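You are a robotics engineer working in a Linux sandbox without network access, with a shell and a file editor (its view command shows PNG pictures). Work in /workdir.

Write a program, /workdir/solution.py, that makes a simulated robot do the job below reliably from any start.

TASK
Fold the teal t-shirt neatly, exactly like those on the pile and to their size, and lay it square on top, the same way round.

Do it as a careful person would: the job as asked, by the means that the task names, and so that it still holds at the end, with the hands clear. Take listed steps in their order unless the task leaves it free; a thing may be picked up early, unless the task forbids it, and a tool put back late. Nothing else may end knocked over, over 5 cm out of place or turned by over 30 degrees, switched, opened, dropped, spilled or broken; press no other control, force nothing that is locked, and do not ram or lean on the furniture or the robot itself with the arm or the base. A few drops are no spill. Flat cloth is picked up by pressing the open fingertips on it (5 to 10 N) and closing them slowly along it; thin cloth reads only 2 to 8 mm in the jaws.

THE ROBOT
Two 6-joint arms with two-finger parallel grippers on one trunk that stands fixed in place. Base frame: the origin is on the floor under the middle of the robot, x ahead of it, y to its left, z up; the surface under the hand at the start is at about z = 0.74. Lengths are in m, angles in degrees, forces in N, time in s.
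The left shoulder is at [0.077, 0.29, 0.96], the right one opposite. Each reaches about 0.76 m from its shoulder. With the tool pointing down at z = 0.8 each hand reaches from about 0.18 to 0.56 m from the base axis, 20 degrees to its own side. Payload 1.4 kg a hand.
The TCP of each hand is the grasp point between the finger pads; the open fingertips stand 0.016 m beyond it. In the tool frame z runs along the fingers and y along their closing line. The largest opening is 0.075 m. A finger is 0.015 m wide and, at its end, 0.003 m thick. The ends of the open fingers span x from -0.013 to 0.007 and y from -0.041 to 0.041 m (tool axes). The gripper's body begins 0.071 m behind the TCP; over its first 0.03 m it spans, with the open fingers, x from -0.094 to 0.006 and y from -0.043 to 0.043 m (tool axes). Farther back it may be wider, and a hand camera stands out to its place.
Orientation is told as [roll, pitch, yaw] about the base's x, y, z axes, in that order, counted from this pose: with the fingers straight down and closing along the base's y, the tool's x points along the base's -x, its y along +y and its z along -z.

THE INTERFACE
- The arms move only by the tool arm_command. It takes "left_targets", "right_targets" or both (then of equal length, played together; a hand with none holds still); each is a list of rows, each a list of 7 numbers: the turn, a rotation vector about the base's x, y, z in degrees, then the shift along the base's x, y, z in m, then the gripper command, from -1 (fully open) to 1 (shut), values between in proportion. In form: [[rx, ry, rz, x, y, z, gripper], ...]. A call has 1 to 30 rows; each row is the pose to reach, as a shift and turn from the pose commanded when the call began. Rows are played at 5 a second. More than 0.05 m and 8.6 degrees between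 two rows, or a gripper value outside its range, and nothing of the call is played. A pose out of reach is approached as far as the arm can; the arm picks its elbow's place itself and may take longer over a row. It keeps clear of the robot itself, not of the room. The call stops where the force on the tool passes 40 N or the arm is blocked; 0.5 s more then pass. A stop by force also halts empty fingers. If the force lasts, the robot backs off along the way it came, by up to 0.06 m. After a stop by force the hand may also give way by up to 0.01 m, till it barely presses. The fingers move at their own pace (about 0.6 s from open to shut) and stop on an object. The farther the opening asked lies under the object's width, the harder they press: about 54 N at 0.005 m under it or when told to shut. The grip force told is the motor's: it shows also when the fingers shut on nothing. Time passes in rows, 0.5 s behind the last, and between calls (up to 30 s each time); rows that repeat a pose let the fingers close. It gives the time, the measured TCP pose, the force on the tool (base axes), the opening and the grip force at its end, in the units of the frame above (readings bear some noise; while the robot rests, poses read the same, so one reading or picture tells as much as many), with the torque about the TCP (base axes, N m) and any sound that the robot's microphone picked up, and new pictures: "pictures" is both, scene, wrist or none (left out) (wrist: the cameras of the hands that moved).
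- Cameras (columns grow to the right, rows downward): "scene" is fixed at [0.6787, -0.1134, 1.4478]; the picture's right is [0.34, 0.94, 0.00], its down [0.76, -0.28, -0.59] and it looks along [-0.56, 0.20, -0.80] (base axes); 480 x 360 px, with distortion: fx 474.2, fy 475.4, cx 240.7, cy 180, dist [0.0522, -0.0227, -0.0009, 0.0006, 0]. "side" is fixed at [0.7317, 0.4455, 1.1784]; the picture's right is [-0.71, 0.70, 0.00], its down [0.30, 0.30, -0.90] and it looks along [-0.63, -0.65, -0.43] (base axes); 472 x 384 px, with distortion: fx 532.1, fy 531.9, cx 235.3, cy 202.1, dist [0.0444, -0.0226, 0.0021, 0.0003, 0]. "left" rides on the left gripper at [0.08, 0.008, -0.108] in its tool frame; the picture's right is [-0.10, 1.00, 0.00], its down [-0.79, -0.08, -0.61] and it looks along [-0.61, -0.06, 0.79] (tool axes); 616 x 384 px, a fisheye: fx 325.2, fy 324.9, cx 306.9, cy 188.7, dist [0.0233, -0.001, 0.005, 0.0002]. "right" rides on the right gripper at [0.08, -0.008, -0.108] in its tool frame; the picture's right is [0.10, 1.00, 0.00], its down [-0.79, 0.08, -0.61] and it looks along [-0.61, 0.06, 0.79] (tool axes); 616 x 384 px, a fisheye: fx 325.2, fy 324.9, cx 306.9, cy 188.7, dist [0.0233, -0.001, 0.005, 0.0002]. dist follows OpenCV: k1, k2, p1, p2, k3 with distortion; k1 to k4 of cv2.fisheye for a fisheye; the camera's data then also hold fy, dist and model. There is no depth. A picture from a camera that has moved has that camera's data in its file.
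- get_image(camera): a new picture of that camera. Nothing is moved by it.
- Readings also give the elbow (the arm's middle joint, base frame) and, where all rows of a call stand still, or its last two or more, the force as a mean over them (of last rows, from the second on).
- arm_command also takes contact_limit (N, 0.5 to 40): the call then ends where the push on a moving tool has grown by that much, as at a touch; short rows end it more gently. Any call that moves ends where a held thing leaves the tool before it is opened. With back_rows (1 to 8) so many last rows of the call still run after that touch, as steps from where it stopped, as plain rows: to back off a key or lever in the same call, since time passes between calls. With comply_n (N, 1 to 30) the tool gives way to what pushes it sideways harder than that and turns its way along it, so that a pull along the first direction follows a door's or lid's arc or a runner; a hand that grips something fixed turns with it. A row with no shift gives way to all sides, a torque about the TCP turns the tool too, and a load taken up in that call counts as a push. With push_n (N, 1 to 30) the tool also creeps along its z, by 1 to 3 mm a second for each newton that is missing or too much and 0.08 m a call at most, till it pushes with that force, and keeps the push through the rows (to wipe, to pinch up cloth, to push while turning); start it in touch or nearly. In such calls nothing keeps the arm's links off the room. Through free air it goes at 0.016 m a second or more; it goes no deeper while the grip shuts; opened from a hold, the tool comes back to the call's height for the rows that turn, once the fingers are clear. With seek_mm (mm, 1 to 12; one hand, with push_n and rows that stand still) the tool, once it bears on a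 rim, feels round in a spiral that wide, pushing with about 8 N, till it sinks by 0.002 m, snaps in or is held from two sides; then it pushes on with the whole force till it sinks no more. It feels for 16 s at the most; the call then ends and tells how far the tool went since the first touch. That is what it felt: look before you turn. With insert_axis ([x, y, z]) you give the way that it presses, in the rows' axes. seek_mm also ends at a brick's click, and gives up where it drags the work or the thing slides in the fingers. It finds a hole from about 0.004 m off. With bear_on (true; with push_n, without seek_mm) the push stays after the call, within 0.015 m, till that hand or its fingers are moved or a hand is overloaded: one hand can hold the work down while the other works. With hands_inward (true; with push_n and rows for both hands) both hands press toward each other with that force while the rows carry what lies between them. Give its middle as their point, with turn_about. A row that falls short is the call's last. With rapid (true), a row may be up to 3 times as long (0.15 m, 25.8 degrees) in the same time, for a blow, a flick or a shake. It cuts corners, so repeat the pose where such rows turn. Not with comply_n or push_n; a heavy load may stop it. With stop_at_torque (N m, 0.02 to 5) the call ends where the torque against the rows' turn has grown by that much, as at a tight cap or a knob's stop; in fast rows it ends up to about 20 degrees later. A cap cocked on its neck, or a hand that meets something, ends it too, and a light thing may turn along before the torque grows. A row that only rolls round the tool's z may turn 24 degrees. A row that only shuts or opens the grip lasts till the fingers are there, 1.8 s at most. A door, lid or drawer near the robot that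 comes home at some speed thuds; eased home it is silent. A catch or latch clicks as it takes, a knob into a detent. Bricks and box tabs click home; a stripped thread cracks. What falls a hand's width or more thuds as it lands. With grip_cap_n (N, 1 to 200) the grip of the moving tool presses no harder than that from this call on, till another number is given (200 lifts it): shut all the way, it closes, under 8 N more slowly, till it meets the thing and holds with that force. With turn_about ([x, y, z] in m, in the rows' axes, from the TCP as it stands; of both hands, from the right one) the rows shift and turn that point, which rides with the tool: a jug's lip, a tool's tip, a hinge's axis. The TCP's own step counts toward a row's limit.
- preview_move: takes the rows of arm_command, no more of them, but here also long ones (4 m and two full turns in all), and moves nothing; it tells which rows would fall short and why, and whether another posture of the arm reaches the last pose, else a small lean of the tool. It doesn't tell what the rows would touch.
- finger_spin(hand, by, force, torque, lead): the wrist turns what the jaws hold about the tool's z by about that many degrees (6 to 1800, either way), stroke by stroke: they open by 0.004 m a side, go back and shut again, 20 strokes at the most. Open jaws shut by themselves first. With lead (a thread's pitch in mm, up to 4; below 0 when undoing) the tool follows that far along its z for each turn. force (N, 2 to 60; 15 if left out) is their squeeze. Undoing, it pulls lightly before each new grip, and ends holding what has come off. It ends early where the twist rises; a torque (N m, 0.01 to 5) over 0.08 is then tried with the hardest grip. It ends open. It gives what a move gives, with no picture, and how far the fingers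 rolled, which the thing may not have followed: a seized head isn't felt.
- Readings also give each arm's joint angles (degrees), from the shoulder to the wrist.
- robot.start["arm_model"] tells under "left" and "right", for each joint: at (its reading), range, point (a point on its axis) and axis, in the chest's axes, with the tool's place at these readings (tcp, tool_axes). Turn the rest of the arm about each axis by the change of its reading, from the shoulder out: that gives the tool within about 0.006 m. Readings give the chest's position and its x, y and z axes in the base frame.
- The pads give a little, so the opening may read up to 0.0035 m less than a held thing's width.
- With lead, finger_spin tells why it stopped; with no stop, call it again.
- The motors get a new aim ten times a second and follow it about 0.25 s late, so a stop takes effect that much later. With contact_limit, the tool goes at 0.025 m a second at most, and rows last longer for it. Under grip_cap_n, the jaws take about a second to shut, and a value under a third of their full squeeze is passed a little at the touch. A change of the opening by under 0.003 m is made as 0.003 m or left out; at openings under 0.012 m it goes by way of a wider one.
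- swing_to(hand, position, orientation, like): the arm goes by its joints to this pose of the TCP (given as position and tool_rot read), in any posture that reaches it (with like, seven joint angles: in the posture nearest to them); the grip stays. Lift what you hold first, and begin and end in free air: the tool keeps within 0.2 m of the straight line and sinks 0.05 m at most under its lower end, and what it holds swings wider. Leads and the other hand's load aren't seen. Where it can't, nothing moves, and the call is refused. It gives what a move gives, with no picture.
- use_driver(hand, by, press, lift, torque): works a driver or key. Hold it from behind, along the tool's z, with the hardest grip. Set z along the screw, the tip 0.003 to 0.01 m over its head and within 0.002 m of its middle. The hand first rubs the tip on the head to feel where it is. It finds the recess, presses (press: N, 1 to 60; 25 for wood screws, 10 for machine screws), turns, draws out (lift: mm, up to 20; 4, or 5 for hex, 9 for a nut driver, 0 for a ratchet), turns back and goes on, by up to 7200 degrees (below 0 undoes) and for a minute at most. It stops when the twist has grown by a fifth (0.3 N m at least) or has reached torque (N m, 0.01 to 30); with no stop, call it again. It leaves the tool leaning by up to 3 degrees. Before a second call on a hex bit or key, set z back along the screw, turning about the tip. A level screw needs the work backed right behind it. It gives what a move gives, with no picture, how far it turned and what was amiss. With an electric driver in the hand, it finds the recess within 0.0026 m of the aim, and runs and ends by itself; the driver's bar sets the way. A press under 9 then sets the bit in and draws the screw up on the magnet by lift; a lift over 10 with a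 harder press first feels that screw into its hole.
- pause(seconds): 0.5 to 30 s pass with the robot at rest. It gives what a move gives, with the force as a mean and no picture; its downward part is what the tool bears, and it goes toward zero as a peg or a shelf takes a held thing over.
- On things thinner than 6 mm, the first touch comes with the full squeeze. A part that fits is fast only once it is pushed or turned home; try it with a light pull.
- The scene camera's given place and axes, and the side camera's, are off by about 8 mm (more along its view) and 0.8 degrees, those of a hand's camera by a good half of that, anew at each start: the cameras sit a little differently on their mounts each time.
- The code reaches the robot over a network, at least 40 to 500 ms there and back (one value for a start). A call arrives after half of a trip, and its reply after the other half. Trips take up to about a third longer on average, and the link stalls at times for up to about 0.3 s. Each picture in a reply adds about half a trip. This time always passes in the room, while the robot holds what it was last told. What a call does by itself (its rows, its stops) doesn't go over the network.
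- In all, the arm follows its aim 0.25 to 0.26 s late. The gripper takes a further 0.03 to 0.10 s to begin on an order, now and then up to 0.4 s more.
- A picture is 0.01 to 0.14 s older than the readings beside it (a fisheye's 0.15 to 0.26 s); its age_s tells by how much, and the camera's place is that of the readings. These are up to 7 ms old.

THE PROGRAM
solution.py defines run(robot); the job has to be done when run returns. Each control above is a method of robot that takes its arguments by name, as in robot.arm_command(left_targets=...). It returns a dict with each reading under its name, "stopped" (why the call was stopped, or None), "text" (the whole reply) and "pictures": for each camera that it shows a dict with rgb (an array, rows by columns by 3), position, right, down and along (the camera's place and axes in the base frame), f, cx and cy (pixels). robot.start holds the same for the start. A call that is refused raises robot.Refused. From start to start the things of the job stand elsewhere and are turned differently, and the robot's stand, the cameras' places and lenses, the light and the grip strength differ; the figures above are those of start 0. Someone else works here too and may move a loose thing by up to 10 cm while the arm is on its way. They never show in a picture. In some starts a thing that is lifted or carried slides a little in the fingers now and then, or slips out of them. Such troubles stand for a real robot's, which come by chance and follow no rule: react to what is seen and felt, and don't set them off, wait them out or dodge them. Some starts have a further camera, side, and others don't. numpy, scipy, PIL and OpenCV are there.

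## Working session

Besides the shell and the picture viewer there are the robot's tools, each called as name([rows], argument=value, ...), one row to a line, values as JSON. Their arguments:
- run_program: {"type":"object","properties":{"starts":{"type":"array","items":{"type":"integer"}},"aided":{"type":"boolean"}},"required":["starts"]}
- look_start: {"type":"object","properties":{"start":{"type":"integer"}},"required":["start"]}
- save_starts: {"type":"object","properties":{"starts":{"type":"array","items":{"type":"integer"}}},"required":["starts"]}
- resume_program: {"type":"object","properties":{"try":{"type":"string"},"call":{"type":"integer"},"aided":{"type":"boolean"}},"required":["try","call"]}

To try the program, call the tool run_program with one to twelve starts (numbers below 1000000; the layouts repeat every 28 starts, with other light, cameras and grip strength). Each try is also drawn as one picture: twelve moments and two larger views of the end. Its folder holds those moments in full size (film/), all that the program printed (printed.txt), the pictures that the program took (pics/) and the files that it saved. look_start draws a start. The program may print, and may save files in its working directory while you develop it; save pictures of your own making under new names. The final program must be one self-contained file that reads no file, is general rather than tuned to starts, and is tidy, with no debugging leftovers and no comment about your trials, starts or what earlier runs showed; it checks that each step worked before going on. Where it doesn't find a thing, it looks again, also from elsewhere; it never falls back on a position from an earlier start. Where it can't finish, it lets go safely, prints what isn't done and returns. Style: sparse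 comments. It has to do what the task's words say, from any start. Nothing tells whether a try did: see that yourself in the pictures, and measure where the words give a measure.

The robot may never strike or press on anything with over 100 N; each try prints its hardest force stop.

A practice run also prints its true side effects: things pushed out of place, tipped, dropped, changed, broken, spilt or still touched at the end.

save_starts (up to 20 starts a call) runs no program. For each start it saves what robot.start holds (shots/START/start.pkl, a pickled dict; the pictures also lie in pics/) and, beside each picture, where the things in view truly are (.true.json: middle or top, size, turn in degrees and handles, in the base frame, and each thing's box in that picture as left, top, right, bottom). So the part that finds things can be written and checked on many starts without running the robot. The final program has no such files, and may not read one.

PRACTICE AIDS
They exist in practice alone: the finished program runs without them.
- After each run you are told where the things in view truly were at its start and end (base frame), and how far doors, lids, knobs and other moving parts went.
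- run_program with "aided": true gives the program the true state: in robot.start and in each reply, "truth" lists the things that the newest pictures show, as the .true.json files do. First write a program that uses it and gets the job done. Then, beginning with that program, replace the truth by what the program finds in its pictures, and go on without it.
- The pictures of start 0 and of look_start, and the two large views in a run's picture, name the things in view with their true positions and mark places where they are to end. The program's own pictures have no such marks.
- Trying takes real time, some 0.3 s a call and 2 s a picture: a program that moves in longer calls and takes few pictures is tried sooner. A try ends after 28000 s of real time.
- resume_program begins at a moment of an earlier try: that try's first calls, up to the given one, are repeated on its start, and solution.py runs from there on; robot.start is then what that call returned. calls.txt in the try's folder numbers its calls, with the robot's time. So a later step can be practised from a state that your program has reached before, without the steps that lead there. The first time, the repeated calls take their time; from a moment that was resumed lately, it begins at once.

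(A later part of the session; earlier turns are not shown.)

```bash
cd /workdir/dev; wc -l *.py; cat var.py; cat alt.py; cat job.py
```

```text
    24 alt.py
    42 base0.py
    28 cam.py
   134 common.py
   394 core.py
    46 devlog.py
    11 drag.py
    24 e1.py
    12 e10.py
    10 e11.py
    23 e2.py
    44 e3.py
    47 e4.py
    53 e5.py
    16 e6.py
    36 e7.py
    11 e8.py
    24 e9.py
     4 ed.py
    12 grid.py
    40 hooks.py
   345 job.py
    30 kin.py
    23 lib.py
     7 mk.py
   176 motion.py
    95 pile.py
    13 raw.py
    21 reach.py
    13 replay.py
    26 seg.py
    13 sheets.py
    12 sizes.py
   113 survey.py
    10 t1.py
    14 t10.py
    45 t2.py
    28 t3.py
    33 t4.py
    23 t5.py
    12 t6.py
    27 t7.py
    17 t8.py
    16 t9.py
     1 var.py
  2148 total
VARIANTS={None: {'F':1,'nv':1,'du':0.015,'show':('up','ready','end','side')}, 45: {}, 73: {}, 101: {'T':45}, 129: {'T':45}, 157:{'w2':0.045,'deep2':0.7,'rho2':20}, 185:{'w2':0.045,'deep2':0.7,'rho2':20}, 213:{'T':45,'rho2':25,'w2':0.07,'deep2':0.7},241:{'T':45,'rho2':25,'w2':0.07,'deep2':0.7}}

PATHS=[[(.28, .24, 30), (.26, .20, 30), (.20, .12, 30), (.13, .06, 30), (.07, .035, 30), (.025, .02, 30)],
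[(.22,.24,30),(.215,.19,30),(.18,.12,30),(.12,.06,30),(.065,.035,30),(.025,.02,30)],
[(.30,.24,30),(.29,.14,30),(.22,.08,30),(.14,.05,30),(.07,.03,30),(.025,.02,30)]]

def carry(robot, shirt, pile, hand):
    side, crease = SIDE[hand], shirt.sizes[0]
    frame = shirt.frame.moved(crease, 0)
    yaw = 90 if pile.frame.local(robot.arms[hand].points[0])[1] < 0 else -90
    P["deep"], P["w"] = P.get("deep2", 0.85), P.get("w2", 0.06)
    leans = take_edge(robot, shirt, pile, {hand: frame}, {hand: yaw}, 0, P.get("rho2", 15))
    if not leans:
        return False
    lean, T = leans[hand], P.get("T", 30)
    lift = [trailing(robot, hand, frame, yaw, 0, u, TABLE + z, tilt) for u, z, tilt in ((0.04, 0.04, 20), (0.06, 0.15, T), (0.09, 0.29, T))]
    path = [trailing(robot, hand, pile.frame, yaw, 0, u, pile.top + z, tilt, pile.top)
            for u, z, tilt in P.get("path", PATHS[P.get("pn", 0)])]
    note("tilts", yaw, lean, [np.degrees(np.arcsin(a.axes[:, 2] @ pile.frame.axes[:, :2])).round().astype(int).tolist() for a in lift + path])
    robot.move(*[{hand: aim} for aim in lift + path[:1]])
    robot.fly({'left': eye(robot, 'left', [0.3, -0.1, 0.93], path[0].tip, 55)}); snapu(robot, 'left', 'ready')
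    robot.move(*[{hand: aim} for aim in path[1:]], pace=0.049)
    u = pile.frame.axes[:, 0]
    robot.move(*let_go(robot, {hand: -u}, 0.04, 0.035, 0.1))
    return True


# ---------------------------------------------------------------- making room

CUFF = np.array([0.325, 0.218])  # where the inner finger presses to pinch a sleeve
HAND_ROOM = box(0.40, 0.52)
NEAREST_PINCH = 0.27  # nearer than this the hands meet the robot's own stand


def strain(robot, table, pile, places, angle, slack=0.0):
    """How far the arms must stretch to fold a shirt with its hem at each place; infinite without room for it."""
    def at(points):
        return places[:, None] + Frame(0, 0, angle).world(points)

    border = np.vstack([np.linspace(a, b, 12) for a, b in zip(HAND_ROOM, np.roll(HAND_ROOM, -1, 0))])
    beside = np.abs(pile.frame.local(at(border)) - [pile.size[0] / 2, 0]) - pile.size / 2
    room = ((np.linalg.norm(np.maximum(beside, 0), axis=2).min(1) > 0.03 - slack)
            & (table.depth(at(PATTERN)).min(1) > 0.025 - slack)
            & (at([[0.04, 0.075], [0.04, -0.075]])[..., 0].min(1) > NEAREST_PINCH + 0.012 - slack))
    cost = 0.01 * angle ** 2
    for hand, side in SIDE.items():
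        spots = at(np.array([CUFF, [CUFF[0], -0.02], [0.37, 0.075]]) * [1, side])
        cost = cost + (np.maximum(np.linalg.norm(spots - robot.arms[hand].points[0, :2], axis=2) - 0.47, 0) ** 2).sum(1)
    return np.where(room, cost, np.inf)


def best_place(robot, table, pile, shirt):
    """A frame with room to fold in, within easy reach and not far from the shirt."""
    places = Frame(0, 0, 0).grid(np.arange(0.2, 0.42, 0.005), np.arange(-0.25, 0.25, 0.01), 0)[..., :2].reshape(-1, 2)
    best = np.inf, None
    for angle in np.radians(np.arange(-20, 21, 2)):
        way = places + Frame(0, 0, angle).world([0.22, 0]) - shirt.frame.world([0.22, 0])
        costs = (strain(robot, table, pile, places, angle) + 0.12 * np.linalg.norm(way, axis=1)
                 + 0.04 * abs(wrap(angle - shirt.frame.angle)))
        if costs.min() < best[0]:
            best = costs.min(), Frame(*places[costs.argmin()], angle)
    if best[1] is None:
        raise Unfinished("there is no room to fold the shirt")
    return best


def touching(robot, hand, frame, u, v, yaw=0, least=0):
    """A pose with both fingertips on the cloth that leans no more than it takes to get there; None if out of reach."""
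    poses = (Aim(frame.at(u, v, TABLE + 0.001 + 0.005 * np.sin(np.radians(lean))), frame.tool(yaw, lean))
             for lean in range(least, 43, 3))
    return next((aim for aim in poses if robot.reaches(hand, aim)), None)


def each(aims, shift=0.0, rows=1, **changes):
    return {**{hand: aim.but(shift, **changes) for hand, aim in aims.items()}, "rows": rows}


def approach(robot, shirt, pile, aims):
    """Brings the hands over their aims; False if the shirt is no longer under them."""
    over = {hand: robot.near(hand, aim.but(0.07 * UP)) for hand, aim in aims.items()}
    arrived = robot.travel(over)
    return arrived and shirt.still_there(robot.views(*aims), pile)


def handholds(robot, shirt, goal):
    """Spots for the left and right hand from which the shirt is drawn to the goal with the least cloth pushed ahead."""
    cloth = Frame(0, 0, 0).grid(np.arange(0.01, 0.44, 0.02), np.arange(-0.25, 0.26, 0.02), 0)
    cloth = cloth[covered(cloth, shirt.shape)][:, :2]
    way = shirt.frame.local(goal.world(cloth)) - cloth
    way /= np.linalg.norm(way, axis=1)[:, None] + 1e-9
    friction = np.r_[way.mean(0), (cloth[:, 0] * way[:, 1] - cloth[:, 1] * way[:, 0]).mean()]

    def pushed(pair):
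        (a, b), (c, d) = pair
        pulls = (np.linalg.pinv([[1, 0, 1, 0], [0, 1, 0, 1], [-b, a, -d, c]]) @ friction).reshape(2, 2)
        sizes = np.linalg.norm(pulls, axis=1) + 1e-9
        ahead = pair + np.arange(0, 0.5, 0.01)[:, None, None] * pulls / sizes[:, None]
        return sizes @ (covered(ahead, shirt.shape).sum(0) + 5)

    @functools.cache
    def usable(hand, u, v):
        return all(f.at(u, v)[0] > NEAREST_PINCH and touching(robot, hand, f, u, v) for f in (shirt.frame, goal))

    spots = [(u, v) for u in (0.04, 0.08, 0.14, 0.22, 0.29, 0.36) for v in (0.11, 0.0, -0.11)
             if covered(np.array([[u, v - 0.05], [u, v + 0.05]]), shirt.shape).all()]
    pairs = [np.array([a, b]) for a in spots for b in spots if a[1] - b[1] > 0.2 or a[1] >= b[1] and abs(a[0] - b[0]) > 0.24]
    return next((pair for pair in sorted(pairs, key=pushed) if all(usable(h, *spot) for h, spot in zip(HANDS, pair))), None)


def slide(robot, shirt, pile, goal):
    """Presses the shirt with both open hands and slides it to a frame."""
    start, spots = shirt.frame, handholds(robot, shirt, goal)
    note("slide", spots is not None and spots.ravel(), (start.local(goal.origin) * 1e3).round(), np.degrees(goal.angle - start.angle).round())  # dev
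    if spots is None:
        raise Unfinished("the shirt lies out of reach")
    apart = (spots - spots.mean(0)) / np.linalg.norm(spots[0] - spots[1])
    ends = [{hand: touching(robot, hand, frame, *spot) for hand, spot in zip(HANDS, spots)} for frame in (start, goal)]
    taut = {hand: ends[1][hand].but(goal.axes[:, :2] @ (0.008 * out)) for hand, out in zip(HANDS, apart)}
    if approach(robot, shirt, pile, ends[0]):
        robot.move(each(ends[0], 0.007 * UP, 2), each(ends[0], rows=2, press=P.get("sf", 5)), {},
                   each(taut, rows=int(start.gap(goal, spots) / 0.015) + 2, press=P.get("sf", 5)), {})
        now = {hand: robot.aims[hand].but(press=0) for hand in HANDS}
        robot.move(each(now, 0.005 * UP, 2), each(now, 0.08 * UP))


# ---------------------------------------------------------------- folding

def pinch(robot, shirt, pile, aims, outward, span, force=6):
    """Presses one finger of each hand on its aim and draws the other up to it from outward; False if any holds nothing."""
    wide = {hand: aim.but(outward[hand] * span / 2, opening=span) for hand, aim in aims.items()}
    shut = {hand: aim.but(outward[hand] * 0.002, opening=0) for hand, aim in aims.items()}
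    if not approach(robot, shirt, pile, wide):
        return False
    done = robot.move(each(wide, 0.006 * UP, 3), each(wide, rows=2, press=force), {}, each(shut, rows=4, press=force), {"rows": 2})
    if done and all(robot.holds(hand) for hand in aims):
        return True
    robot.move(each(wide, rows=3), each(wide, 0.08 * UP))
    return False


def swing(robot, starts, ends, height, rows, fullness):
    """Carries the pinches over in an arc."""
    legs = []
    for t in np.linspace(0, 1, rows + 1)[1:]:
        k = (t + (1 - np.cos(t * np.pi)) / 2) / 2
        legs.append({})
        for hand, start in starts.items():
            aim = start.toward(ends[hand], k).but(opening=0)
            rise = (ends[hand].tip[2] - start.tip[2]) * (min(1, 3.5 * t) - k)
            legs[-1][hand] = aim.but(UP * (rise + height * abs(np.sin(t * np.pi)) ** fullness))
    return robot.move(*legs, pace=0.048)


def let_go(robot, onward, sweep, opening, lift=0.08):
    """Opens the pinches and strokes their tufts flat with the trailing finger."""
    aims = {hand: robot.aims[hand].but(opening=opening, press=0) for hand in onward}
    for shift, up, rows in ((opening / 2 - 0.002, 0, 2), (sweep, 0, 3), (sweep - 0.01, lift, 3)):
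        yield {**{hand: aim.but(onward[hand] * shift + up * UP) for hand, aim in aims.items()}, "rows": rows}


def fold_side(robot, shirt, pile, hand):
    """Takes a sleeve by its cuff and lays that side of the shirt over the back."""
    side, frame = SIDE[hand], shirt.frame
    outward = side * frame.axes[:, 1]
    start = touching(robot, hand, frame, CUFF[0], side * CUFF[1])
    if start is None:
        raise Unfinished(f"the {hand} hand cannot reach the sleeve")
    crease = pile.size[1] / 2 + P.get("vf", 0.011)
    end = start.but(tip=frame.at(CUFF[0] + P.get("du", 0.005), side * (2 * crease - CUFF[1]), TABLE + 0.014))
    for sweep in (0.045, 0.03, 0.01):
        farthest = robot.stretched(hand, end.but(-outward * sweep))
        if farthest:
            break
    else:
        raise Unfinished(f"the {hand} hand cannot reach across the shirt")
    note("side", hand, sweep, np.degrees(np.arccos(-farthest.axes[2, 2])).round(), np.degrees(np.arccos(-start.axes[2, 2])).round())  # dev
    if pinch(robot, shirt, pile, {hand: start}, {hand: outward}, 0.044):
        swing(robot, {hand: start}, {hand: end.but(axes=farthest.axes)}, P.get("sH", 0.035), P.get("sn", 10), 0.6)
        robot.move(*let_go(robot, {hand: -outward}, sweep, 0.02))


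def fold_hem(robot, shirt, pile):
    """Takes the hem in both hands and lays it on the shoulders."""
    frame, (hem, low, high, _) = shirt.frame, shirt.sizes
    onward, bite = frame.axes[:, 0], P.get("d", 0.04)
    crease = NECK - pile.size[0] - P.get("long", 0.002)
    starts, ends = {}, {}
    for hand, side in SIDE.items():
        starts[hand] = touching(robot, hand, frame, hem + bite, side * (low - P.get("inset", 0.018)), -90 * side, P.get("lean", 33))
        if starts[hand] is None:
            raise Unfinished(f"the {hand} hand cannot reach the hem")
        ends[hand] = starts[hand].but(tip=frame.at(2 * crease - hem - bite - 0.036, side * (high - P.get("inset2", 0.02)), TABLE + P.get("zend", 0.027)))
        tilts = (ends[hand].tilted(-frame.axes[:, 1], tilt) for tilt in range(P.get("tilt", 0), 50, 3))
        ends[hand] = next((aim for aim in tilts if robot.reaches(hand, aim.but(0.04 * onward))), None)
        if ends[hand] is None:
            raise Unfinished(f"the {hand} hand cannot reach the shoulders")
    if pinch(robot, shirt, pile, starts, dict.fromkeys(HANDS, -onward), bite + P.get("out", 0.014), 5):
        swing(robot, starts, ends, P.get("H", 0.12), 14, 0.7)
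        robot.move(*let_go(robot, dict.fromkeys(HANDS, onward), 0.04, P.get("op", 0.03)))
        return Shirt("packet", frame, (crease, low, high, 0))
    return shirt


# ---------------------------------------------------------------- onto the pile

def launch_place(robot, table, pile, shirt, hand):
    """The packet as it should lie beside the pile, on the table and in reach, to be drawn up onto it."""
    side, best = SIDE[hand], (np.inf, None)
    for skew in np.radians(np.arange(-40, 41, 2)):
        line = pile.frame.moved(pile.size[0] / 2, -side * pile.size[1] / 2, skew)
        goal = shirt.placed(line.at(0, -side * (P.get("gap", 0.16) + 0.06 * abs(skew))), line.angle)
        tight = (np.maximum(0.19 - goal.outline[:, 0].min(), 0) + np.maximum(0.005 - table.depth(goal.outline).min(), 0)
                 + np.maximum(0.295 - goal.middle[0], 0))
        far = np.maximum(np.linalg.norm((goal.middle - robot.arms[hand].points[0])[:2]) - 0.49, 0)
        best = min(best, (0.05 * skew ** 2 + far ** 2 + tight, goal), key=lambda pair: pair[0])
    return best[1]


def shove_path(robot, shirt, hand, goal):
    """Poses of the open hand on the packet's middle on its way to a goal; None if out of reach."""
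    way, spin = goal.middle - shirt.middle, goal.frame.angle - shirt.frame.angle
    frames = [shirt.placed(shirt.middle + t * way, shirt.frame.angle + t * spin).frame for t in np.linspace(0, 1, 7)]
    best = np.inf, None
    for yaw in range(-180, 180, 15):
        ends = [touching(robot, hand, frame, shirt.centre, 0, yaw) for frame in frames[::6]]
        path = [None] if None in ends else [touching(robot, hand, frame, shirt.centre, 0, yaw) for frame in frames]
        if None not in path:
            rolls = np.array([robot.arms[hand].solve(aim.tcp, aim.axes)[0][5] for aim in path])
            if np.abs(np.diff(rolls)).max() < 1.5:
                best = min(best, (max(aim.axes[2, 2] for aim in path) + 0.1 * np.abs(rolls).max(), path), key=lambda pair: pair[0])
    return best[1]


def shove(robot, shirt, pile, hand, goal):
    """Presses the packet with one open hand and slides and turns it toward a goal; gives it as it should then lie."""
    spin = wrap(goal.frame.angle - shirt.frame.angle)
    spins = sorted((spin, spin - 2 * np.pi * np.sign(spin)), key=abs)[:1 + (abs(spin) > 2.5)]
    easy = np.array([0.37, 0.01 * SIDE[hand], TABLE])
    halts = [(goal.middle, angle) for angle in spins] + [(easy, angle) for angle in spins + [spin / 2, 0]]
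    for middle, angle in halts:
        goal = shirt.placed(middle, shirt.frame.angle + angle)
        path = shove_path(robot, shirt, hand, goal)
        if path:
            break
    else:
        raise Unfinished("the folded shirt lies out of reach")
    note("shove", (middle * 1e3).round(), np.degrees(angle).round(), [int(np.degrees(np.arccos(min(1, -a.axes[2, 2])))) for a in path])  # dev
    path = [aim.but(P.get("thick", 0.008) * UP, press=P.get("pf", 3)) for aim in path]
    if not approach(robot, shirt, pile, {hand: path[0].but(press=0)}):
        return shirt
    robot.move({hand: path[0].but(0.02 * UP, press=0), "rows": 2}, {hand: path[0], "rows": 3}, {},
               *[{hand: aim} for aim in path[1:]], {}, pace=0.02)
    now = robot.aims[hand].but(press=0)
    robot.move({hand: now.but(0.01 * UP), "rows": 2}, {hand: robot.near(hand, now.but(0.09 * UP))})
    return goal


def take_edge(robot, shirt, pile, frames, yaws, least, slant):
    """Grips the packet's edge at frames that point into it; gives the hands' leans, None if one is empty."""
    span, behind, wide, shut, leans = P.get("w", 0.06), {}, {}, {}, {}
    for hand, frame in frames.items():
        onward, across = frame.axes[:, 0], frame.axes[:, 1]
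        for tilt, lean in ((tilt, lean) for tilt in range(slant, -1, -5) for lean in range(least, 43, 3)):
            closing = turn(-np.radians(tilt) * across) @ onward
            bite = span * closing @ onward * P.get("deep", 0.85)
            tool = Aim(frame.at(0, 0, CLOTH + 0.005 * np.sin(np.radians(lean))), frame.tool(yaws[hand], lean)).tilted(-across, tilt)
            if robot.reaches(hand, tool) and robot.reaches(hand, tool.but(onward * bite)):
                break
        else:
            raise Unfinished("the folded shirt lies out of reach")
        wide[hand], shut[hand] = tool.but(closing * span / 2 - 0.003 * onward, opening=span), tool.but(onward * bite, opening=0)
        behind[hand], leans[hand] = wide[hand].but(-0.012 * onward), lean
        note("pick", hand, tilt, lean)  # dev
    if not approach(robot, shirt, pile, behind):
        return None
    done = robot.move(each(behind, 0.008 * UP, 3), each(behind, rows=2, press=3), each(wide, rows=2, press=3), {},
                      each(shut, rows=5, press=3), {"rows": 2})
    if done and all(robot.holds(hand) for hand in frames):
        return leans
    robot.move(each(wide, rows=3), each(behind, 0.1 * UP))
    return None


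def trailing(robot, hand, frame, yaw, lean, u, z, wanted, floor=TABLE, spare=0.0):
    """A pose over a frame's axis that the hand reaches, tilted along that axis as near to the wanted angle as can be."""
    choices = sorted(((tilt, more) for tilt in range(-60, 71, 5) for more in range(-40, 41, 5)),
                     key=lambda c: abs(c[0] - wanted) + 2 * abs(c[1]))
    aims = (Aim(frame.at(u, 0, z), frame.tool(yaw, lean + more), 0).tilted(-frame.axes[:, 1], tilt) for tilt, more in choices)
    back = spare * (UP / 2 - frame.axes[:, 0])
    aim = next((aim for aim in aims if robot.reaches(hand, aim, floor) and robot.reaches(hand, aim.but(back), floor)), None)
    if aim is None:
        raise Unfinished(f"the {hand} hand cannot reach {frame.at(u, 0, z).round(2)}")
    return aim


def turn_over(robot, shirt, pile, goal):
    """Lifts the packet by its far, folded edge with both hands and lays it on its other face."""
    crease, inset = shirt.sizes[0], shirt.sizes[1] - P.get("cin", 0.03)
    frames = {hand: shirt.frame.moved(crease, -side * inset) for hand, side in SIDE.items()}
    ends = {hand: goal.frame.moved(crease, side * inset) for hand, side in SIDE.items()}
    legs = [{hand: trailing(robot, hand, frames[hand], 90 * side, 33, u, TABLE + z, tilt) for hand, side in SIDE.items()}
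            for u, z, tilt in ((0.04, 0.03, 10), (0.01, 0.13, 5))]
    legs += [{hand: trailing(robot, hand, ends[hand], -90 * side, 33, u, TABLE + z, tilt, spare=0.04 * (u < 0.05)) for hand, side in SIDE.items()}
             for u, z, tilt in P.get("flip", ((.24, .235, 5), (.23, .19, 10), (.19, .12, 20), (.13, .06, 20), (.07, .035, 20), (.025, .02, 15)))]
    if not take_edge(robot, shirt, pile, frames, {hand: 90 * side for hand, side in SIDE.items()}, 33, P.get("rho", 10)):
        return shirt
    robot.move(*legs)
    robot.move(*let_go(robot, dict.fromkeys(HANDS, -goal.frame.axes[:, 0]), 0.035, 0.035))
    return goal


def haul(robot, shirt, pile, hand):
    """Drags the packet by its edge up onto the pile; False if the hand found nothing to hold."""
    side, half = SIDE[hand], (shirt.sizes[1] + shirt.sizes[2]) / 2
    first = shirt.frame.moved(shirt.centre + P.get("gu", 0), side * half, -side * np.pi / 2)
    edge = pile.frame.moved(pile.size[0] / 2 + P.get("gu", 0), -side * half, -side * np.pi / 2)
    leans = take_edge(robot, shirt, pile, {hand: first}, {hand: 90 * side}, 0, P.get("rho2", 15))
    if not leans:
        return False
    path = [trailing(robot, hand, first, 90 * side, leans[hand], 0.035, TABLE + 0.035, 20)]
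    for s, z, tilt in P.get("up", [(-.04, .02, 25), (0, .07, 30), (.06, .085, 35), (.105, .095, 35), (.135, .055, 35)]) + [(2 * half - P.get("gin", 0.015), .025, 35)]:
        path.append(trailing(robot, hand, edge, 90 * side, leans[hand], -s, pile.top + z, tilt, pile.top * (s > 0), 0.035 * (z == 0.025)))
    note("haul", [np.degrees(np.arcsin(a.axes[:, 2] @ edge.axes[:, :2])).round().astype(int).tolist() for a in path])  # dev
    if P.get("watch"):  # dev
        robot.move(*[{hand: aim} for aim in path[:-2]], pace=P.get("pace", 0.03))  # dev
        hanging(robot, hand, pile, "ready")  # dev
        path = path[-2:]  # dev
    robot.move(*[{hand: aim} for aim in path], pace=P.get("pace", 0.03))
    robot.move(*let_go(robot, {hand: -edge.axes[:, 0]}, 0.03, 0.035, 0.06))
    return True


def fold_and_stack(robot):
    frame, views = survey(robot)
    pile = find_pile(robot, views, frame.world(PATTERN))
    table = Table(views, frame.world(PATTERN))
    slides, shirt, hand = 0, Shirt("flat", frame), side_of(pile.middle)
    for _ in range(14):
        shirt = locate(robot, pile, shirt)
        frame = shirt.frame
        note("SHIRT", shirt.stage, (shirt.middle[:2] * 1e3).round(), np.degrees(frame.angle).round(1), (np.array(shirt.sizes) * 1e3).round())  # dev
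        if shirt.stage == "flat":
            least, goal = best_place(robot, table, pile, shirt)
            if strain(robot, table, pile, frame.origin[None, :2], frame.angle, 0.012)[0] > least + 0.015 and slides < 3:
                slide(robot, shirt, pile, goal)
                shirt, slides = Shirt("flat", goal), slides + 1
            else:
                fold_side(robot, shirt, pile, "left")
        elif shirt.stage == "one side":
            fold_side(robot, shirt, pile, "right")
        elif shirt.stage == "strip":
            shirt = fold_hem(robot, shirt, pile)
        elif not shirt.turned:
            goal = shirt.placed([0.35, 0.02 * SIDE[hand]], SIDE[hand] * np.radians(170))
            if abs(wrap(frame.angle - goal.frame.angle)) > 0.35 or np.linalg.norm(goal.middle - shirt.middle) > 0.05:
                shirt = shove(robot, shirt, pile, side_of(shirt.middle), goal)
            else:
                shirt = turn_over(robot, shirt, pile, shirt.placed([0.385, 0.02 * SIDE[hand]], -SIDE[hand] * np.radians(30)))
        elif P.get("F"):  # dev
            if carry(robot, shirt, pile, hand):  # dev
                ending(robot, pile)  # dev
                break  # dev
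        else:
            goal = launch_place(robot, table, pile, shirt, hand)
            note("launch", np.degrees(goal.frame.angle - pile.frame.angle).round(), (goal.frame.gap(frame, shirt.shape) * 1e3).round())  # dev
            if goal.frame.gap(frame, shirt.shape) > 0.03:
                shirt = shove(robot, shirt, pile, hand, goal)
            elif haul(robot, shirt, pile, hand):
                ending(robot, pile)  # dev
                break
```

```bash
cd /workdir/dev; cat core.py
```

```text
"""Fold the teal t-shirt like those on the pile and lay it on top of them."""
import functools

import cv2
import numpy as np
from scipy.interpolate import CubicHermiteSpline
from scipy.optimize import least_squares
from scipy.spatial.transform import Rotation

HANDS = ("left", "right")
SIDE = {"left": 1, "right": -1}
UP = np.array([0.0, 0.0, 1.0])
TOOL_DOWN = np.diag([-1.0, 1.0, -1.0])
TABLE = 0.74
CLOTH = TABLE + 0.002
TIP = 0.016
FULL_OPENING = 0.075
JOINTS = [0, 1, 3, 4, 5, 6]
JOINT_STIFFNESS = np.array([80.0, 80.0, 80.0, 10.0, 10.0, 10.0])

# The shirt's left half: u runs from the hem to the collar, v to the left.
HALF_PATTERN = np.array([[0, .1665], [.260, .165], [.245, .2045], [.332, .2585], [.342, .253],
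                         [.397, .153], [.429, .074], [.443, .052], [.431, .033], [.427, 0]])
PATTERN = np.vstack([HALF_PATTERN, HALF_PATTERN[-2::-1] * [1, -1]])
SHOULDER, NECK = 0.421, 0.427
FOLDED = np.array([0.21, 0.18])


class Unfinished(Exception):
    pass


# ---------------------------------------------------------------- geometry

def turn(vector):
    return Rotation.from_rotvec(vector).as_matrix()


def turn_vector(matrix):
    return Rotation.from_matrix(matrix).as_rotvec()


def orientation(roll, pitch, yaw):
    return Rotation.from_euler("xyz", [roll, pitch, yaw], degrees=True).as_matrix() @ TOOL_DOWN


def wrap(angle):
    return (angle + np.pi) % (2 * np.pi) - np.pi


def nearest_edge(points, polygon):
    """Signed distance to a clockwise polygon (outside positive) and the outward normal there."""
    step = np.roll(polygon, -1, 0) - polygon
    rel = points[:, None] - polygon
    along = np.clip((rel * step).sum(2) / (step * step).sum(1), 0, 1)
    off = rel - along[..., None] * step
    beside = (rel[..., 1] < 0) != (rel[..., 1] < step[:, 1])
    ahead = (rel[..., 1] * step[:, 0] - rel[..., 0] * step[:, 1]) * step[:, 1] > 0
    inside = (beside & ahead).sum(1) % 2 == 1
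    k = np.linalg.norm(off, axis=2).argmin(1)
    off, step = off[np.arange(len(points)), k], step[k]
    normal = np.c_[-step[:, 1], step[:, 0]] / np.linalg.norm(step, axis=1)[:, None]
    return np.linalg.norm(off, axis=1) * np.where(inside, -1, 1), normal


def box(length, width):
    return np.array([[0, width / 2], [length, width / 2], [length, -width / 2], [0, -width / 2]])


class Frame:
    """A place and heading on the table."""

    def __init__(self, x, y, angle):
        self.origin, self.angle = np.array([x, y, 0.0]), angle
        self.axes = turn(angle * UP)

    def at(self, u, v, z=TABLE):
        return self.origin + self.axes @ [u, v, z]

    def world(self, local):
        return np.asarray(local) @ self.axes[:2, :2].T + self.origin[:2]

    def local(self, points):
        return (np.asarray(points)[..., :2] - self.origin[:2]) @ self.axes[:2, :2]

    def grid(self, u, v, z):
        u, v = np.meshgrid(u, v, indexing="ij")
        return np.dstack([self.world(np.dstack([u, v])), np.full_like(u, z)])

    def moved(self, u, v, angle=0.0):
        return Frame(*self.at(u, v)[:2], self.angle + angle)

    def tool(self, yaw=0.0, lean=0.0, roll=0.0):
        """Tool orientation in degrees: lean is about the closing line, roll about the finger's width."""
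        return self.axes @ orientation(roll, -lean, yaw)

    def gap(self, other, points):
        return np.linalg.norm(self.world(points) - other.world(points), axis=1).max()


# ---------------------------------------------------------------- arms

class Arm:
    """Kinematics of one arm, as its motors read and as it truly stands."""

    # Joint offsets, shift of the base, turn and shift of the camera on its mount.
    SPREAD = np.array([.012, .02, .02, .05, .04, .05] + [.015] * 3 + [.008] * 3 + [.004] * 3)

    def __init__(self, start, hand):
        model, chest = start["arm_model"][hand], np.array(start["chest position"])
        self.hand = hand
        self.home = np.radians(model["at"])[JOINTS]
        self.range = np.radians(model["range"])[JOINTS] + [0.035, -0.035]
        self.range[2, 0] = np.radians(38)  # a straighter elbow upsets the arm
        self.points = np.array(model["point"])[JOINTS] + chest
        self.axes = np.array(model["axis"], float)[JOINTS]
        self.axes /= np.linalg.norm(self.axes, axis=1)[:, None]
        self.tcp = np.array(model["tcp"]) + chest
        self.tool = Rotation.from_matrix(np.array(model["tool_axes"]).T).as_matrix()
        self.errors = np.zeros(15)
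        picture = start["pictures"][hand]
        position, axes = self.forward(self.joints(start))[:2]
        self.mount = axes.T @ (picture["position"] - position), axes.T @ picture_axes(picture)

    def joints(self, reply):
        return np.radians(reply[self.hand + "_joint angles"])[JOINTS]

    def forward(self, q):
        """TCP, tool axes and Jacobian for joint angles."""
        axes, shift, points, directions = np.eye(3), np.zeros(3), [], []
        for point, axis, step in zip(self.points, self.axes, turn(self.axes * (q - self.home)[:, None])):
            points.append(axes @ point + shift)
            directions.append(axes @ axis)
            shift, axes = shift + axes @ (point - step @ point), axes @ step
        tcp = axes @ self.tcp + shift
        return tcp, axes @ self.tool, np.vstack([np.cross(directions, tcp - points).T, np.transpose(directions)])

    def true_pose(self, q, errors=None):
        errors = self.errors if errors is None else errors
        position, axes, _ = self.forward(q + errors[:6])
        return position + errors[6:9], axes

    def true_mount(self, errors):
        return self.mount[0] + errors[12:15], turn(errors[9:12]) @ self.mount[1]

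    def camera(self, q, errors=None):
        errors = self.errors if errors is None else errors
        position, axes = self.true_pose(q, errors)
        shift, tilt = self.true_mount(errors)
        return position + axes @ shift, axes @ tilt

    def solve(self, position, axes, q=None):
        """Joint readings at which the tool truly has this pose, and the miss in place and turn; the turn yields first."""
        if q is None:
            out = position - self.points[0]
            q = np.array([np.arctan2(out[1], out[0]) * self.axes[0, 2], 0.4, 1.7, 0.7, np.pi / 2, 0])
        for i in range(30):
            here, facing, jacobian = self.forward(q + self.errors[:6])
            miss = np.r_[position - here - self.errors[6:9], turn_vector(axes @ facing.T)]
            weight = np.repeat([1, 0.2 if i < 14 else 0.04], 3)
            if np.linalg.norm(weight * miss) < 1e-4:
                break
            jacobian = jacobian * weight[:, None]
            pull = jacobian.T @ (weight * miss)
            jacobian[:, np.where(pull > 0, q >= self.range[:, 1], q <= self.range[:, 0])] = 0
            step = np.linalg.solve(jacobian.T @ jacobian + 5e-5 * np.eye(6), jacobian.T @ (weight * miss))
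            q = np.clip(q + step * 0.4 / max(0.4, np.abs(step).max()), *self.range.T)
        return q, np.linalg.norm(miss[:3]), np.linalg.norm(miss[3:])

    def one_row(self, start, end):
        (here, before, _), (there, after, _) = self.forward(start), self.forward(end)
        return np.linalg.norm(there - here) < 0.0495 and np.linalg.norm(turn_vector(after @ before.T)) < np.radians(8.3)

    def reaches(self, position, axes):
        return max(self.solve(position, axes)[1:]) < 0.005


# ---------------------------------------------------------------- pictures

def picture_axes(picture):
    return Rotation.from_matrix(np.array([picture[k] for k in ("right", "down", "along")]).T).as_matrix()


class View:
    """A hand camera's picture with the camera's true pose."""

    def __init__(self, reply, arm):
        picture = reply["pictures"][arm.hand]
        self.arm, self.q, self.rgb = arm, arm.joints(reply), picture["rgb"]
        self.focal = np.array([picture["f"], picture["fy"]])
        self.centre = np.array([picture["cx"], picture["cy"]])
        self.lens = np.r_[np.asarray(picture["dist"])[::-1], 1]
        r, g, b = np.moveaxis(cv2.GaussianBlur(self.rgb.astype(np.float32), (0, 0), 0.8), 2, 0)
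        self.teal = (g - r > 0.16 * (g + r) + 3) & (g > 0.85 * b)
        self.grey, self.warmth = (r + g + b) / 3, (r - b) / (r + b + 1)
        self.wood = (self.warmth > 0.07) & (r > g) & (r > 45)
        self.rim = self.rays(self.rim_pixels())

    @property
    def position(self):
        return self.arm.camera(self.q)[0]

    @property
    def axes(self):
        return self.arm.camera(self.q)[1]

    def rays(self, pixels):
        m = (pixels - self.centre) / self.focal
        radius = np.linalg.norm(m, axis=1) + 1e-12
        angle = radius
        for _ in range(6):
            angle = radius / np.polyval(self.lens, angle ** 2)
        return np.c_[m * (np.sin(angle) / radius)[:, None], np.cos(angle)]

    def pixels(self, local):
        radius = np.linalg.norm(local[..., :2], axis=-1) + 1e-12
        angle = np.arctan2(radius, local[..., 2])
        return local[..., :2] * (angle * np.polyval(self.lens, angle ** 2) / radius)[..., None] * self.focal + self.centre

    def sample(self, image, points):
        """An image's values at a grid of points in the room; 0 out of sight."""
        pixels = self.pixels((points - self.position) @ self.axes).astype(np.float32)
        return cv2.remap(image.astype(np.float32), pixels[..., 0], pixels[..., 1], cv2.INTER_LINEAR)

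    def rim_at(self, z):
        """Where the rays along the cloth's rim meet a level, and the way there from the camera."""
        rays = self.rim @ self.axes.T
        rays = rays[rays[:, 2] < -0.2]
        way = rays * (z - self.position[2]) / rays[:, 2:]
        return self.position + way, way

    def rim_pixels(self):
        """Sub-pixel points where teal cloth borders on the wooden table."""
        mask = cv2.morphologyEx(self.teal.astype(np.uint8), cv2.MORPH_OPEN, np.ones((3, 3), np.uint8))
        contours = [c[:, 0] for c in cv2.findContours(mask, cv2.RETR_EXTERNAL, cv2.CHAIN_APPROX_NONE)[0] if len(c) > 60]
        if not contours:
            return np.zeros((0, 2))
        points = np.vstack(contours)[::3]
        soft = cv2.GaussianBlur(mask.astype(np.float32), (0, 0), 2.0)
        outward = -np.stack([cv2.Sobel(soft, cv2.CV_32F, *d)[points[:, 1], points[:, 0]] for d in ((1, 0), (0, 1))], 1)
        outward /= np.linalg.norm(outward, axis=1)[:, None] + 1e-9
        steps = np.arange(-3, 6.01, 0.5)
        lines = (points[:, None] + steps[:, None] * outward[:, None]).astype(np.float32)

        def across(image):
            return cv2.remap(image.astype(np.float32), lines[..., 0], lines[..., 1], cv2.INTER_LINEAR)

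        good = (across(self.wood)[:, -4:].min(1) > 0.5) & (across(self.teal)[:, 0] > 0.5)
        red = across(cv2.GaussianBlur(self.rgb[..., 0].astype(np.float32), (0, 0), 0.6))
        low, high = red[:, :3].mean(1, keepdims=True), red[:, -4:].mean(1, keepdims=True)
        edge = steps[-1] + 0.25 - 0.5 * np.clip((red - low) / np.maximum(high - low, 10), 0, 1).sum(1)
        return (points + edge[:, None] * outward)[good]

    def fingertips(self):
        """Pairs of an open fingertip's place in the tool frame and the ray on which it is seen."""
        light = cv2.GaussianBlur(self.rgb.max(2).astype(np.float32), (0, 0), 0.7)
        found = []
        for y in (-0.040, 0.040):
            tip = np.array([0.0045, y, TIP])
            column, row = self.pixels((tip - self.arm.mount[0]) @ self.arm.mount[1]).astype(int) - 40
            window = light[row:row + 90, column:column + 80]
            dark, behind = np.percentile(window, 5), np.percentile(window[:10], 30)
            labels = cv2.connectedComponents((window < (dark + behind) / 2).astype(np.uint8))[1]
            rows, columns = np.nonzero(labels == np.bincount(labels[-1][labels[-1] > 0], minlength=2).argmax())
            if behind > 2 * dark and len(rows) and rows.min() > 3:
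                pixel = [columns[rows <= rows.min() + 2].mean() + column, rows.min() + row - 0.5]
                found.append((tip, self.rays(np.array([pixel]))[0]))
        return found


def table_grid(step, z):
    return Frame(0, 0, 0).grid(np.arange(0, 1, step), np.arange(-0.85, 0.85, step), z)


def covered(grid, polygon, margin=0.0):
    return nearest_edge(grid[..., :2].reshape(-1, 2), polygon)[0].reshape(grid.shape[:-1]) < margin


class Cover:
    """A map of one level: 1 where the views show teal cloth, -1 where the table, 0 where neither."""

    STEP = 0.006

    def __init__(self, views, z, leave_out=None):
        self.grid = table_grid(self.STEP, z)
        teal, wood = (sum(v.sample(getattr(v, kind), self.grid) for v in views) for kind in ("teal", "wood"))
        self.cloth = (teal - wood) / np.maximum(teal + wood, 1)
        if leave_out is not None:
            self.cloth[covered(self.grid, leave_out, 0.02) & (self.cloth > 0)] = 0

    def find(self, polygon, degrees):
        """The frame in which a polygon best covers cloth with bare table round it, and a score up to 1."""
        size, middle = 57, (polygon.min(0) + polygon.max(0)) / 2
        cloth, best = np.pad(self.cloth, size).astype(np.float32), (None, -np.inf)
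        for angle in np.radians(degrees):
            corners = Frame(0, 0, angle).world(polygon - middle) / self.STEP + size
            inside = cv2.fillPoly(np.zeros((2 * size + 1,) * 2, np.uint8), [np.int32(corners[:, ::-1].round())], 1)
            kernel = 2.0 * inside - cv2.dilate(inside, cv2.getStructuringElement(cv2.MORPH_ELLIPSE, (11, 11)))
            scores = cv2.matchTemplate(cloth, kernel.astype(np.float32), cv2.TM_CCORR) / np.abs(kernel).sum()
            i, j = np.unravel_index(scores.argmax(), scores.shape)
            if scores[i, j] > best[1]:
                best = Frame(*self.grid[i, j, :2], angle).moved(*-middle), scores[i, j]
        return best

    def misfit(self, polygon):
        """The area of bare table inside a polygon and of cloth round it."""
        off = nearest_edge(self.grid[..., :2].reshape(-1, 2), polygon)[0].reshape(self.cloth.shape)
        wrong = (off < -0.01) & (self.cloth < -0.5) | (off > 0.01) & (off < 0.2) & (self.cloth > 0.5)
        return wrong.sum() * self.STEP ** 2


def rims(views, z, leave_out=None):
    points, way = (np.concatenate(part) for part in zip(*(v.rim_at(z) for v in views)))
    keep = slice(None) if leave_out is None else ~covered(points, leave_out, 0.015)
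    return points[keep], way[keep]


def fit_shape(rim, outline, frame, sizes=(), slack=(), thickness=0.0, top_only=False):
    """Fits a frame and the sizes of outline(*sizes) to rim points; None if there are too few."""
    points, way = rim
    off, outward = nearest_edge(frame.local(points), outline(*sizes))
    near = np.abs(off) < 0.05
    across = (outward * (way @ frame.axes)[:, :2]).sum(1)
    if top_only:
        near &= across > 0.03
    points, noise = points[near], (0.001 + 0.004 * np.linalg.norm(way, axis=1) + thickness * np.abs(across / way[:, 2]))[near]
    if len(points) < 40:
        return None

    def misses(x):
        off = nearest_edge(Frame(*x[:3]).local(points), outline(*x[3:]))[0]
        return np.r_[off / noise, (x[3:] - sizes) / slack]

    x, play = np.r_[frame.origin[:2], frame.angle, sizes], np.r_[1, 1, 1, 7 * np.array(slack)]
    bounds = x - play, x + play
    for scale in (5, 1.5):
        x = least_squares(misses, x, bounds=bounds, loss="cauchy", f_scale=scale, x_scale=0.01, max_nfev=25).x
    return Frame(*x[:3]), x[3:]


# ---------------------------------------------------------------- calibration on the flat shirt

def camera_over_shirt(view, shirt):
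    """The camera's pose in the shirt's frame from the outline alone, with its weight; None if too little fits."""
    position, axes = shirt.axes.T @ (view.position - shirt.origin), shirt.axes.T @ view.axes
    prior, drift = np.diag([1 / .06 ** 2] * 3 + [1 / .04 ** 2] * 3), np.zeros(6)
    for scale in np.r_[np.geomspace(0.04, 0.003, 14), [0.003] * 4]:
        rays = view.rim @ axes.T
        rays = rays[rays[:, 2] < -0.15]
        if len(rays) < 50:
            return None
        reach = (CLOTH - position[2]) / rays[:, 2]
        off, normal = nearest_edge((position + rays * reach[:, None])[:, :2], PATTERN)
        slope = np.c_[normal, -(normal * rays[:, :2]).sum(1) / rays[:, 2]]
        gain = 1 / (reach * np.linalg.norm(slope, axis=1))
        jacobian = np.c_[np.cross(rays, slope) * reach[:, None], slope] * gain[:, None]
        off = off * gain
        weight = 1 / (1 + (off / scale) ** 2) ** 2 / scale ** 2
        information = jacobian.T @ (jacobian * weight[:, None])
        step = -np.linalg.solve(information + prior, jacobian.T @ (off * weight) + prior @ drift)
        position, axes, drift = position + step[3:], turn(step[:3]) @ axes, drift + step
    if (np.abs(off) < 0.004).sum() < max(50, 0.35 * len(off)):
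        return None
    spread = np.linalg.inv(information + 0.01 * prior) + np.diag([.003 ** 2] * 3 + [.001 ** 2] * 3)
    return position, axes, np.linalg.cholesky(np.linalg.inv(spread)).T


def calibrate(arms, views, shirt):
    """Fits both arms' errors and the shirt's frame to the views; None if they disagree."""
    sightings = [(view, pose) for view in views if (pose := camera_over_shirt(view, shirt))]
    tips = [(view.arm.hand, *pair) for view in views for pair in view.fingertips()]

    def misses(x):
        errors, frame = dict(zip(HANDS, x[:30].reshape(2, 15))), Frame(*x[30:])
        parts = []
        for view, (position, axes, weight) in sightings:
            here, facing = view.arm.camera(view.q, errors[view.arm.hand])
            turned = turn_vector(frame.axes.T @ facing @ axes.T)
            parts.append(weight @ np.r_[turned, frame.axes.T @ (here - frame.origin) - position])
        mounts = {hand: arms[hand].true_mount(errors[hand]) for hand in HANDS}
        for hand, tip, ray in tips:
            parts.append(np.cross(mounts[hand][1] @ ray, tip - mounts[hand][0]) / 0.001)
        return np.concatenate(parts + [errors[hand] / Arm.SPREAD for hand in HANDS])

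    x = np.r_[np.zeros(30), shirt.origin[:2], shirt.angle]
    fit = least_squares(misses, x, loss="soft_l1", f_scale=2.0, x_scale=0.01, max_nfev=15)
    errors = np.linalg.norm(fit.fun[:6 * len(sightings)].reshape(-1, 6), axis=1)
    agreeing = [view.arm.hand for (view, _), error in zip(sightings, errors) if error < 6]
    note("calibration", errors.round(1))  # dev
    if min(agreeing.count(hand) for hand in HANDS) < 3 or (errors > 15).sum() > 1:
        return None
    for hand, errors in zip(HANDS, fit.x[:30].reshape(2, 15)):
        arms[hand].errors = errors
    return Frame(*fit.x[30:])
```

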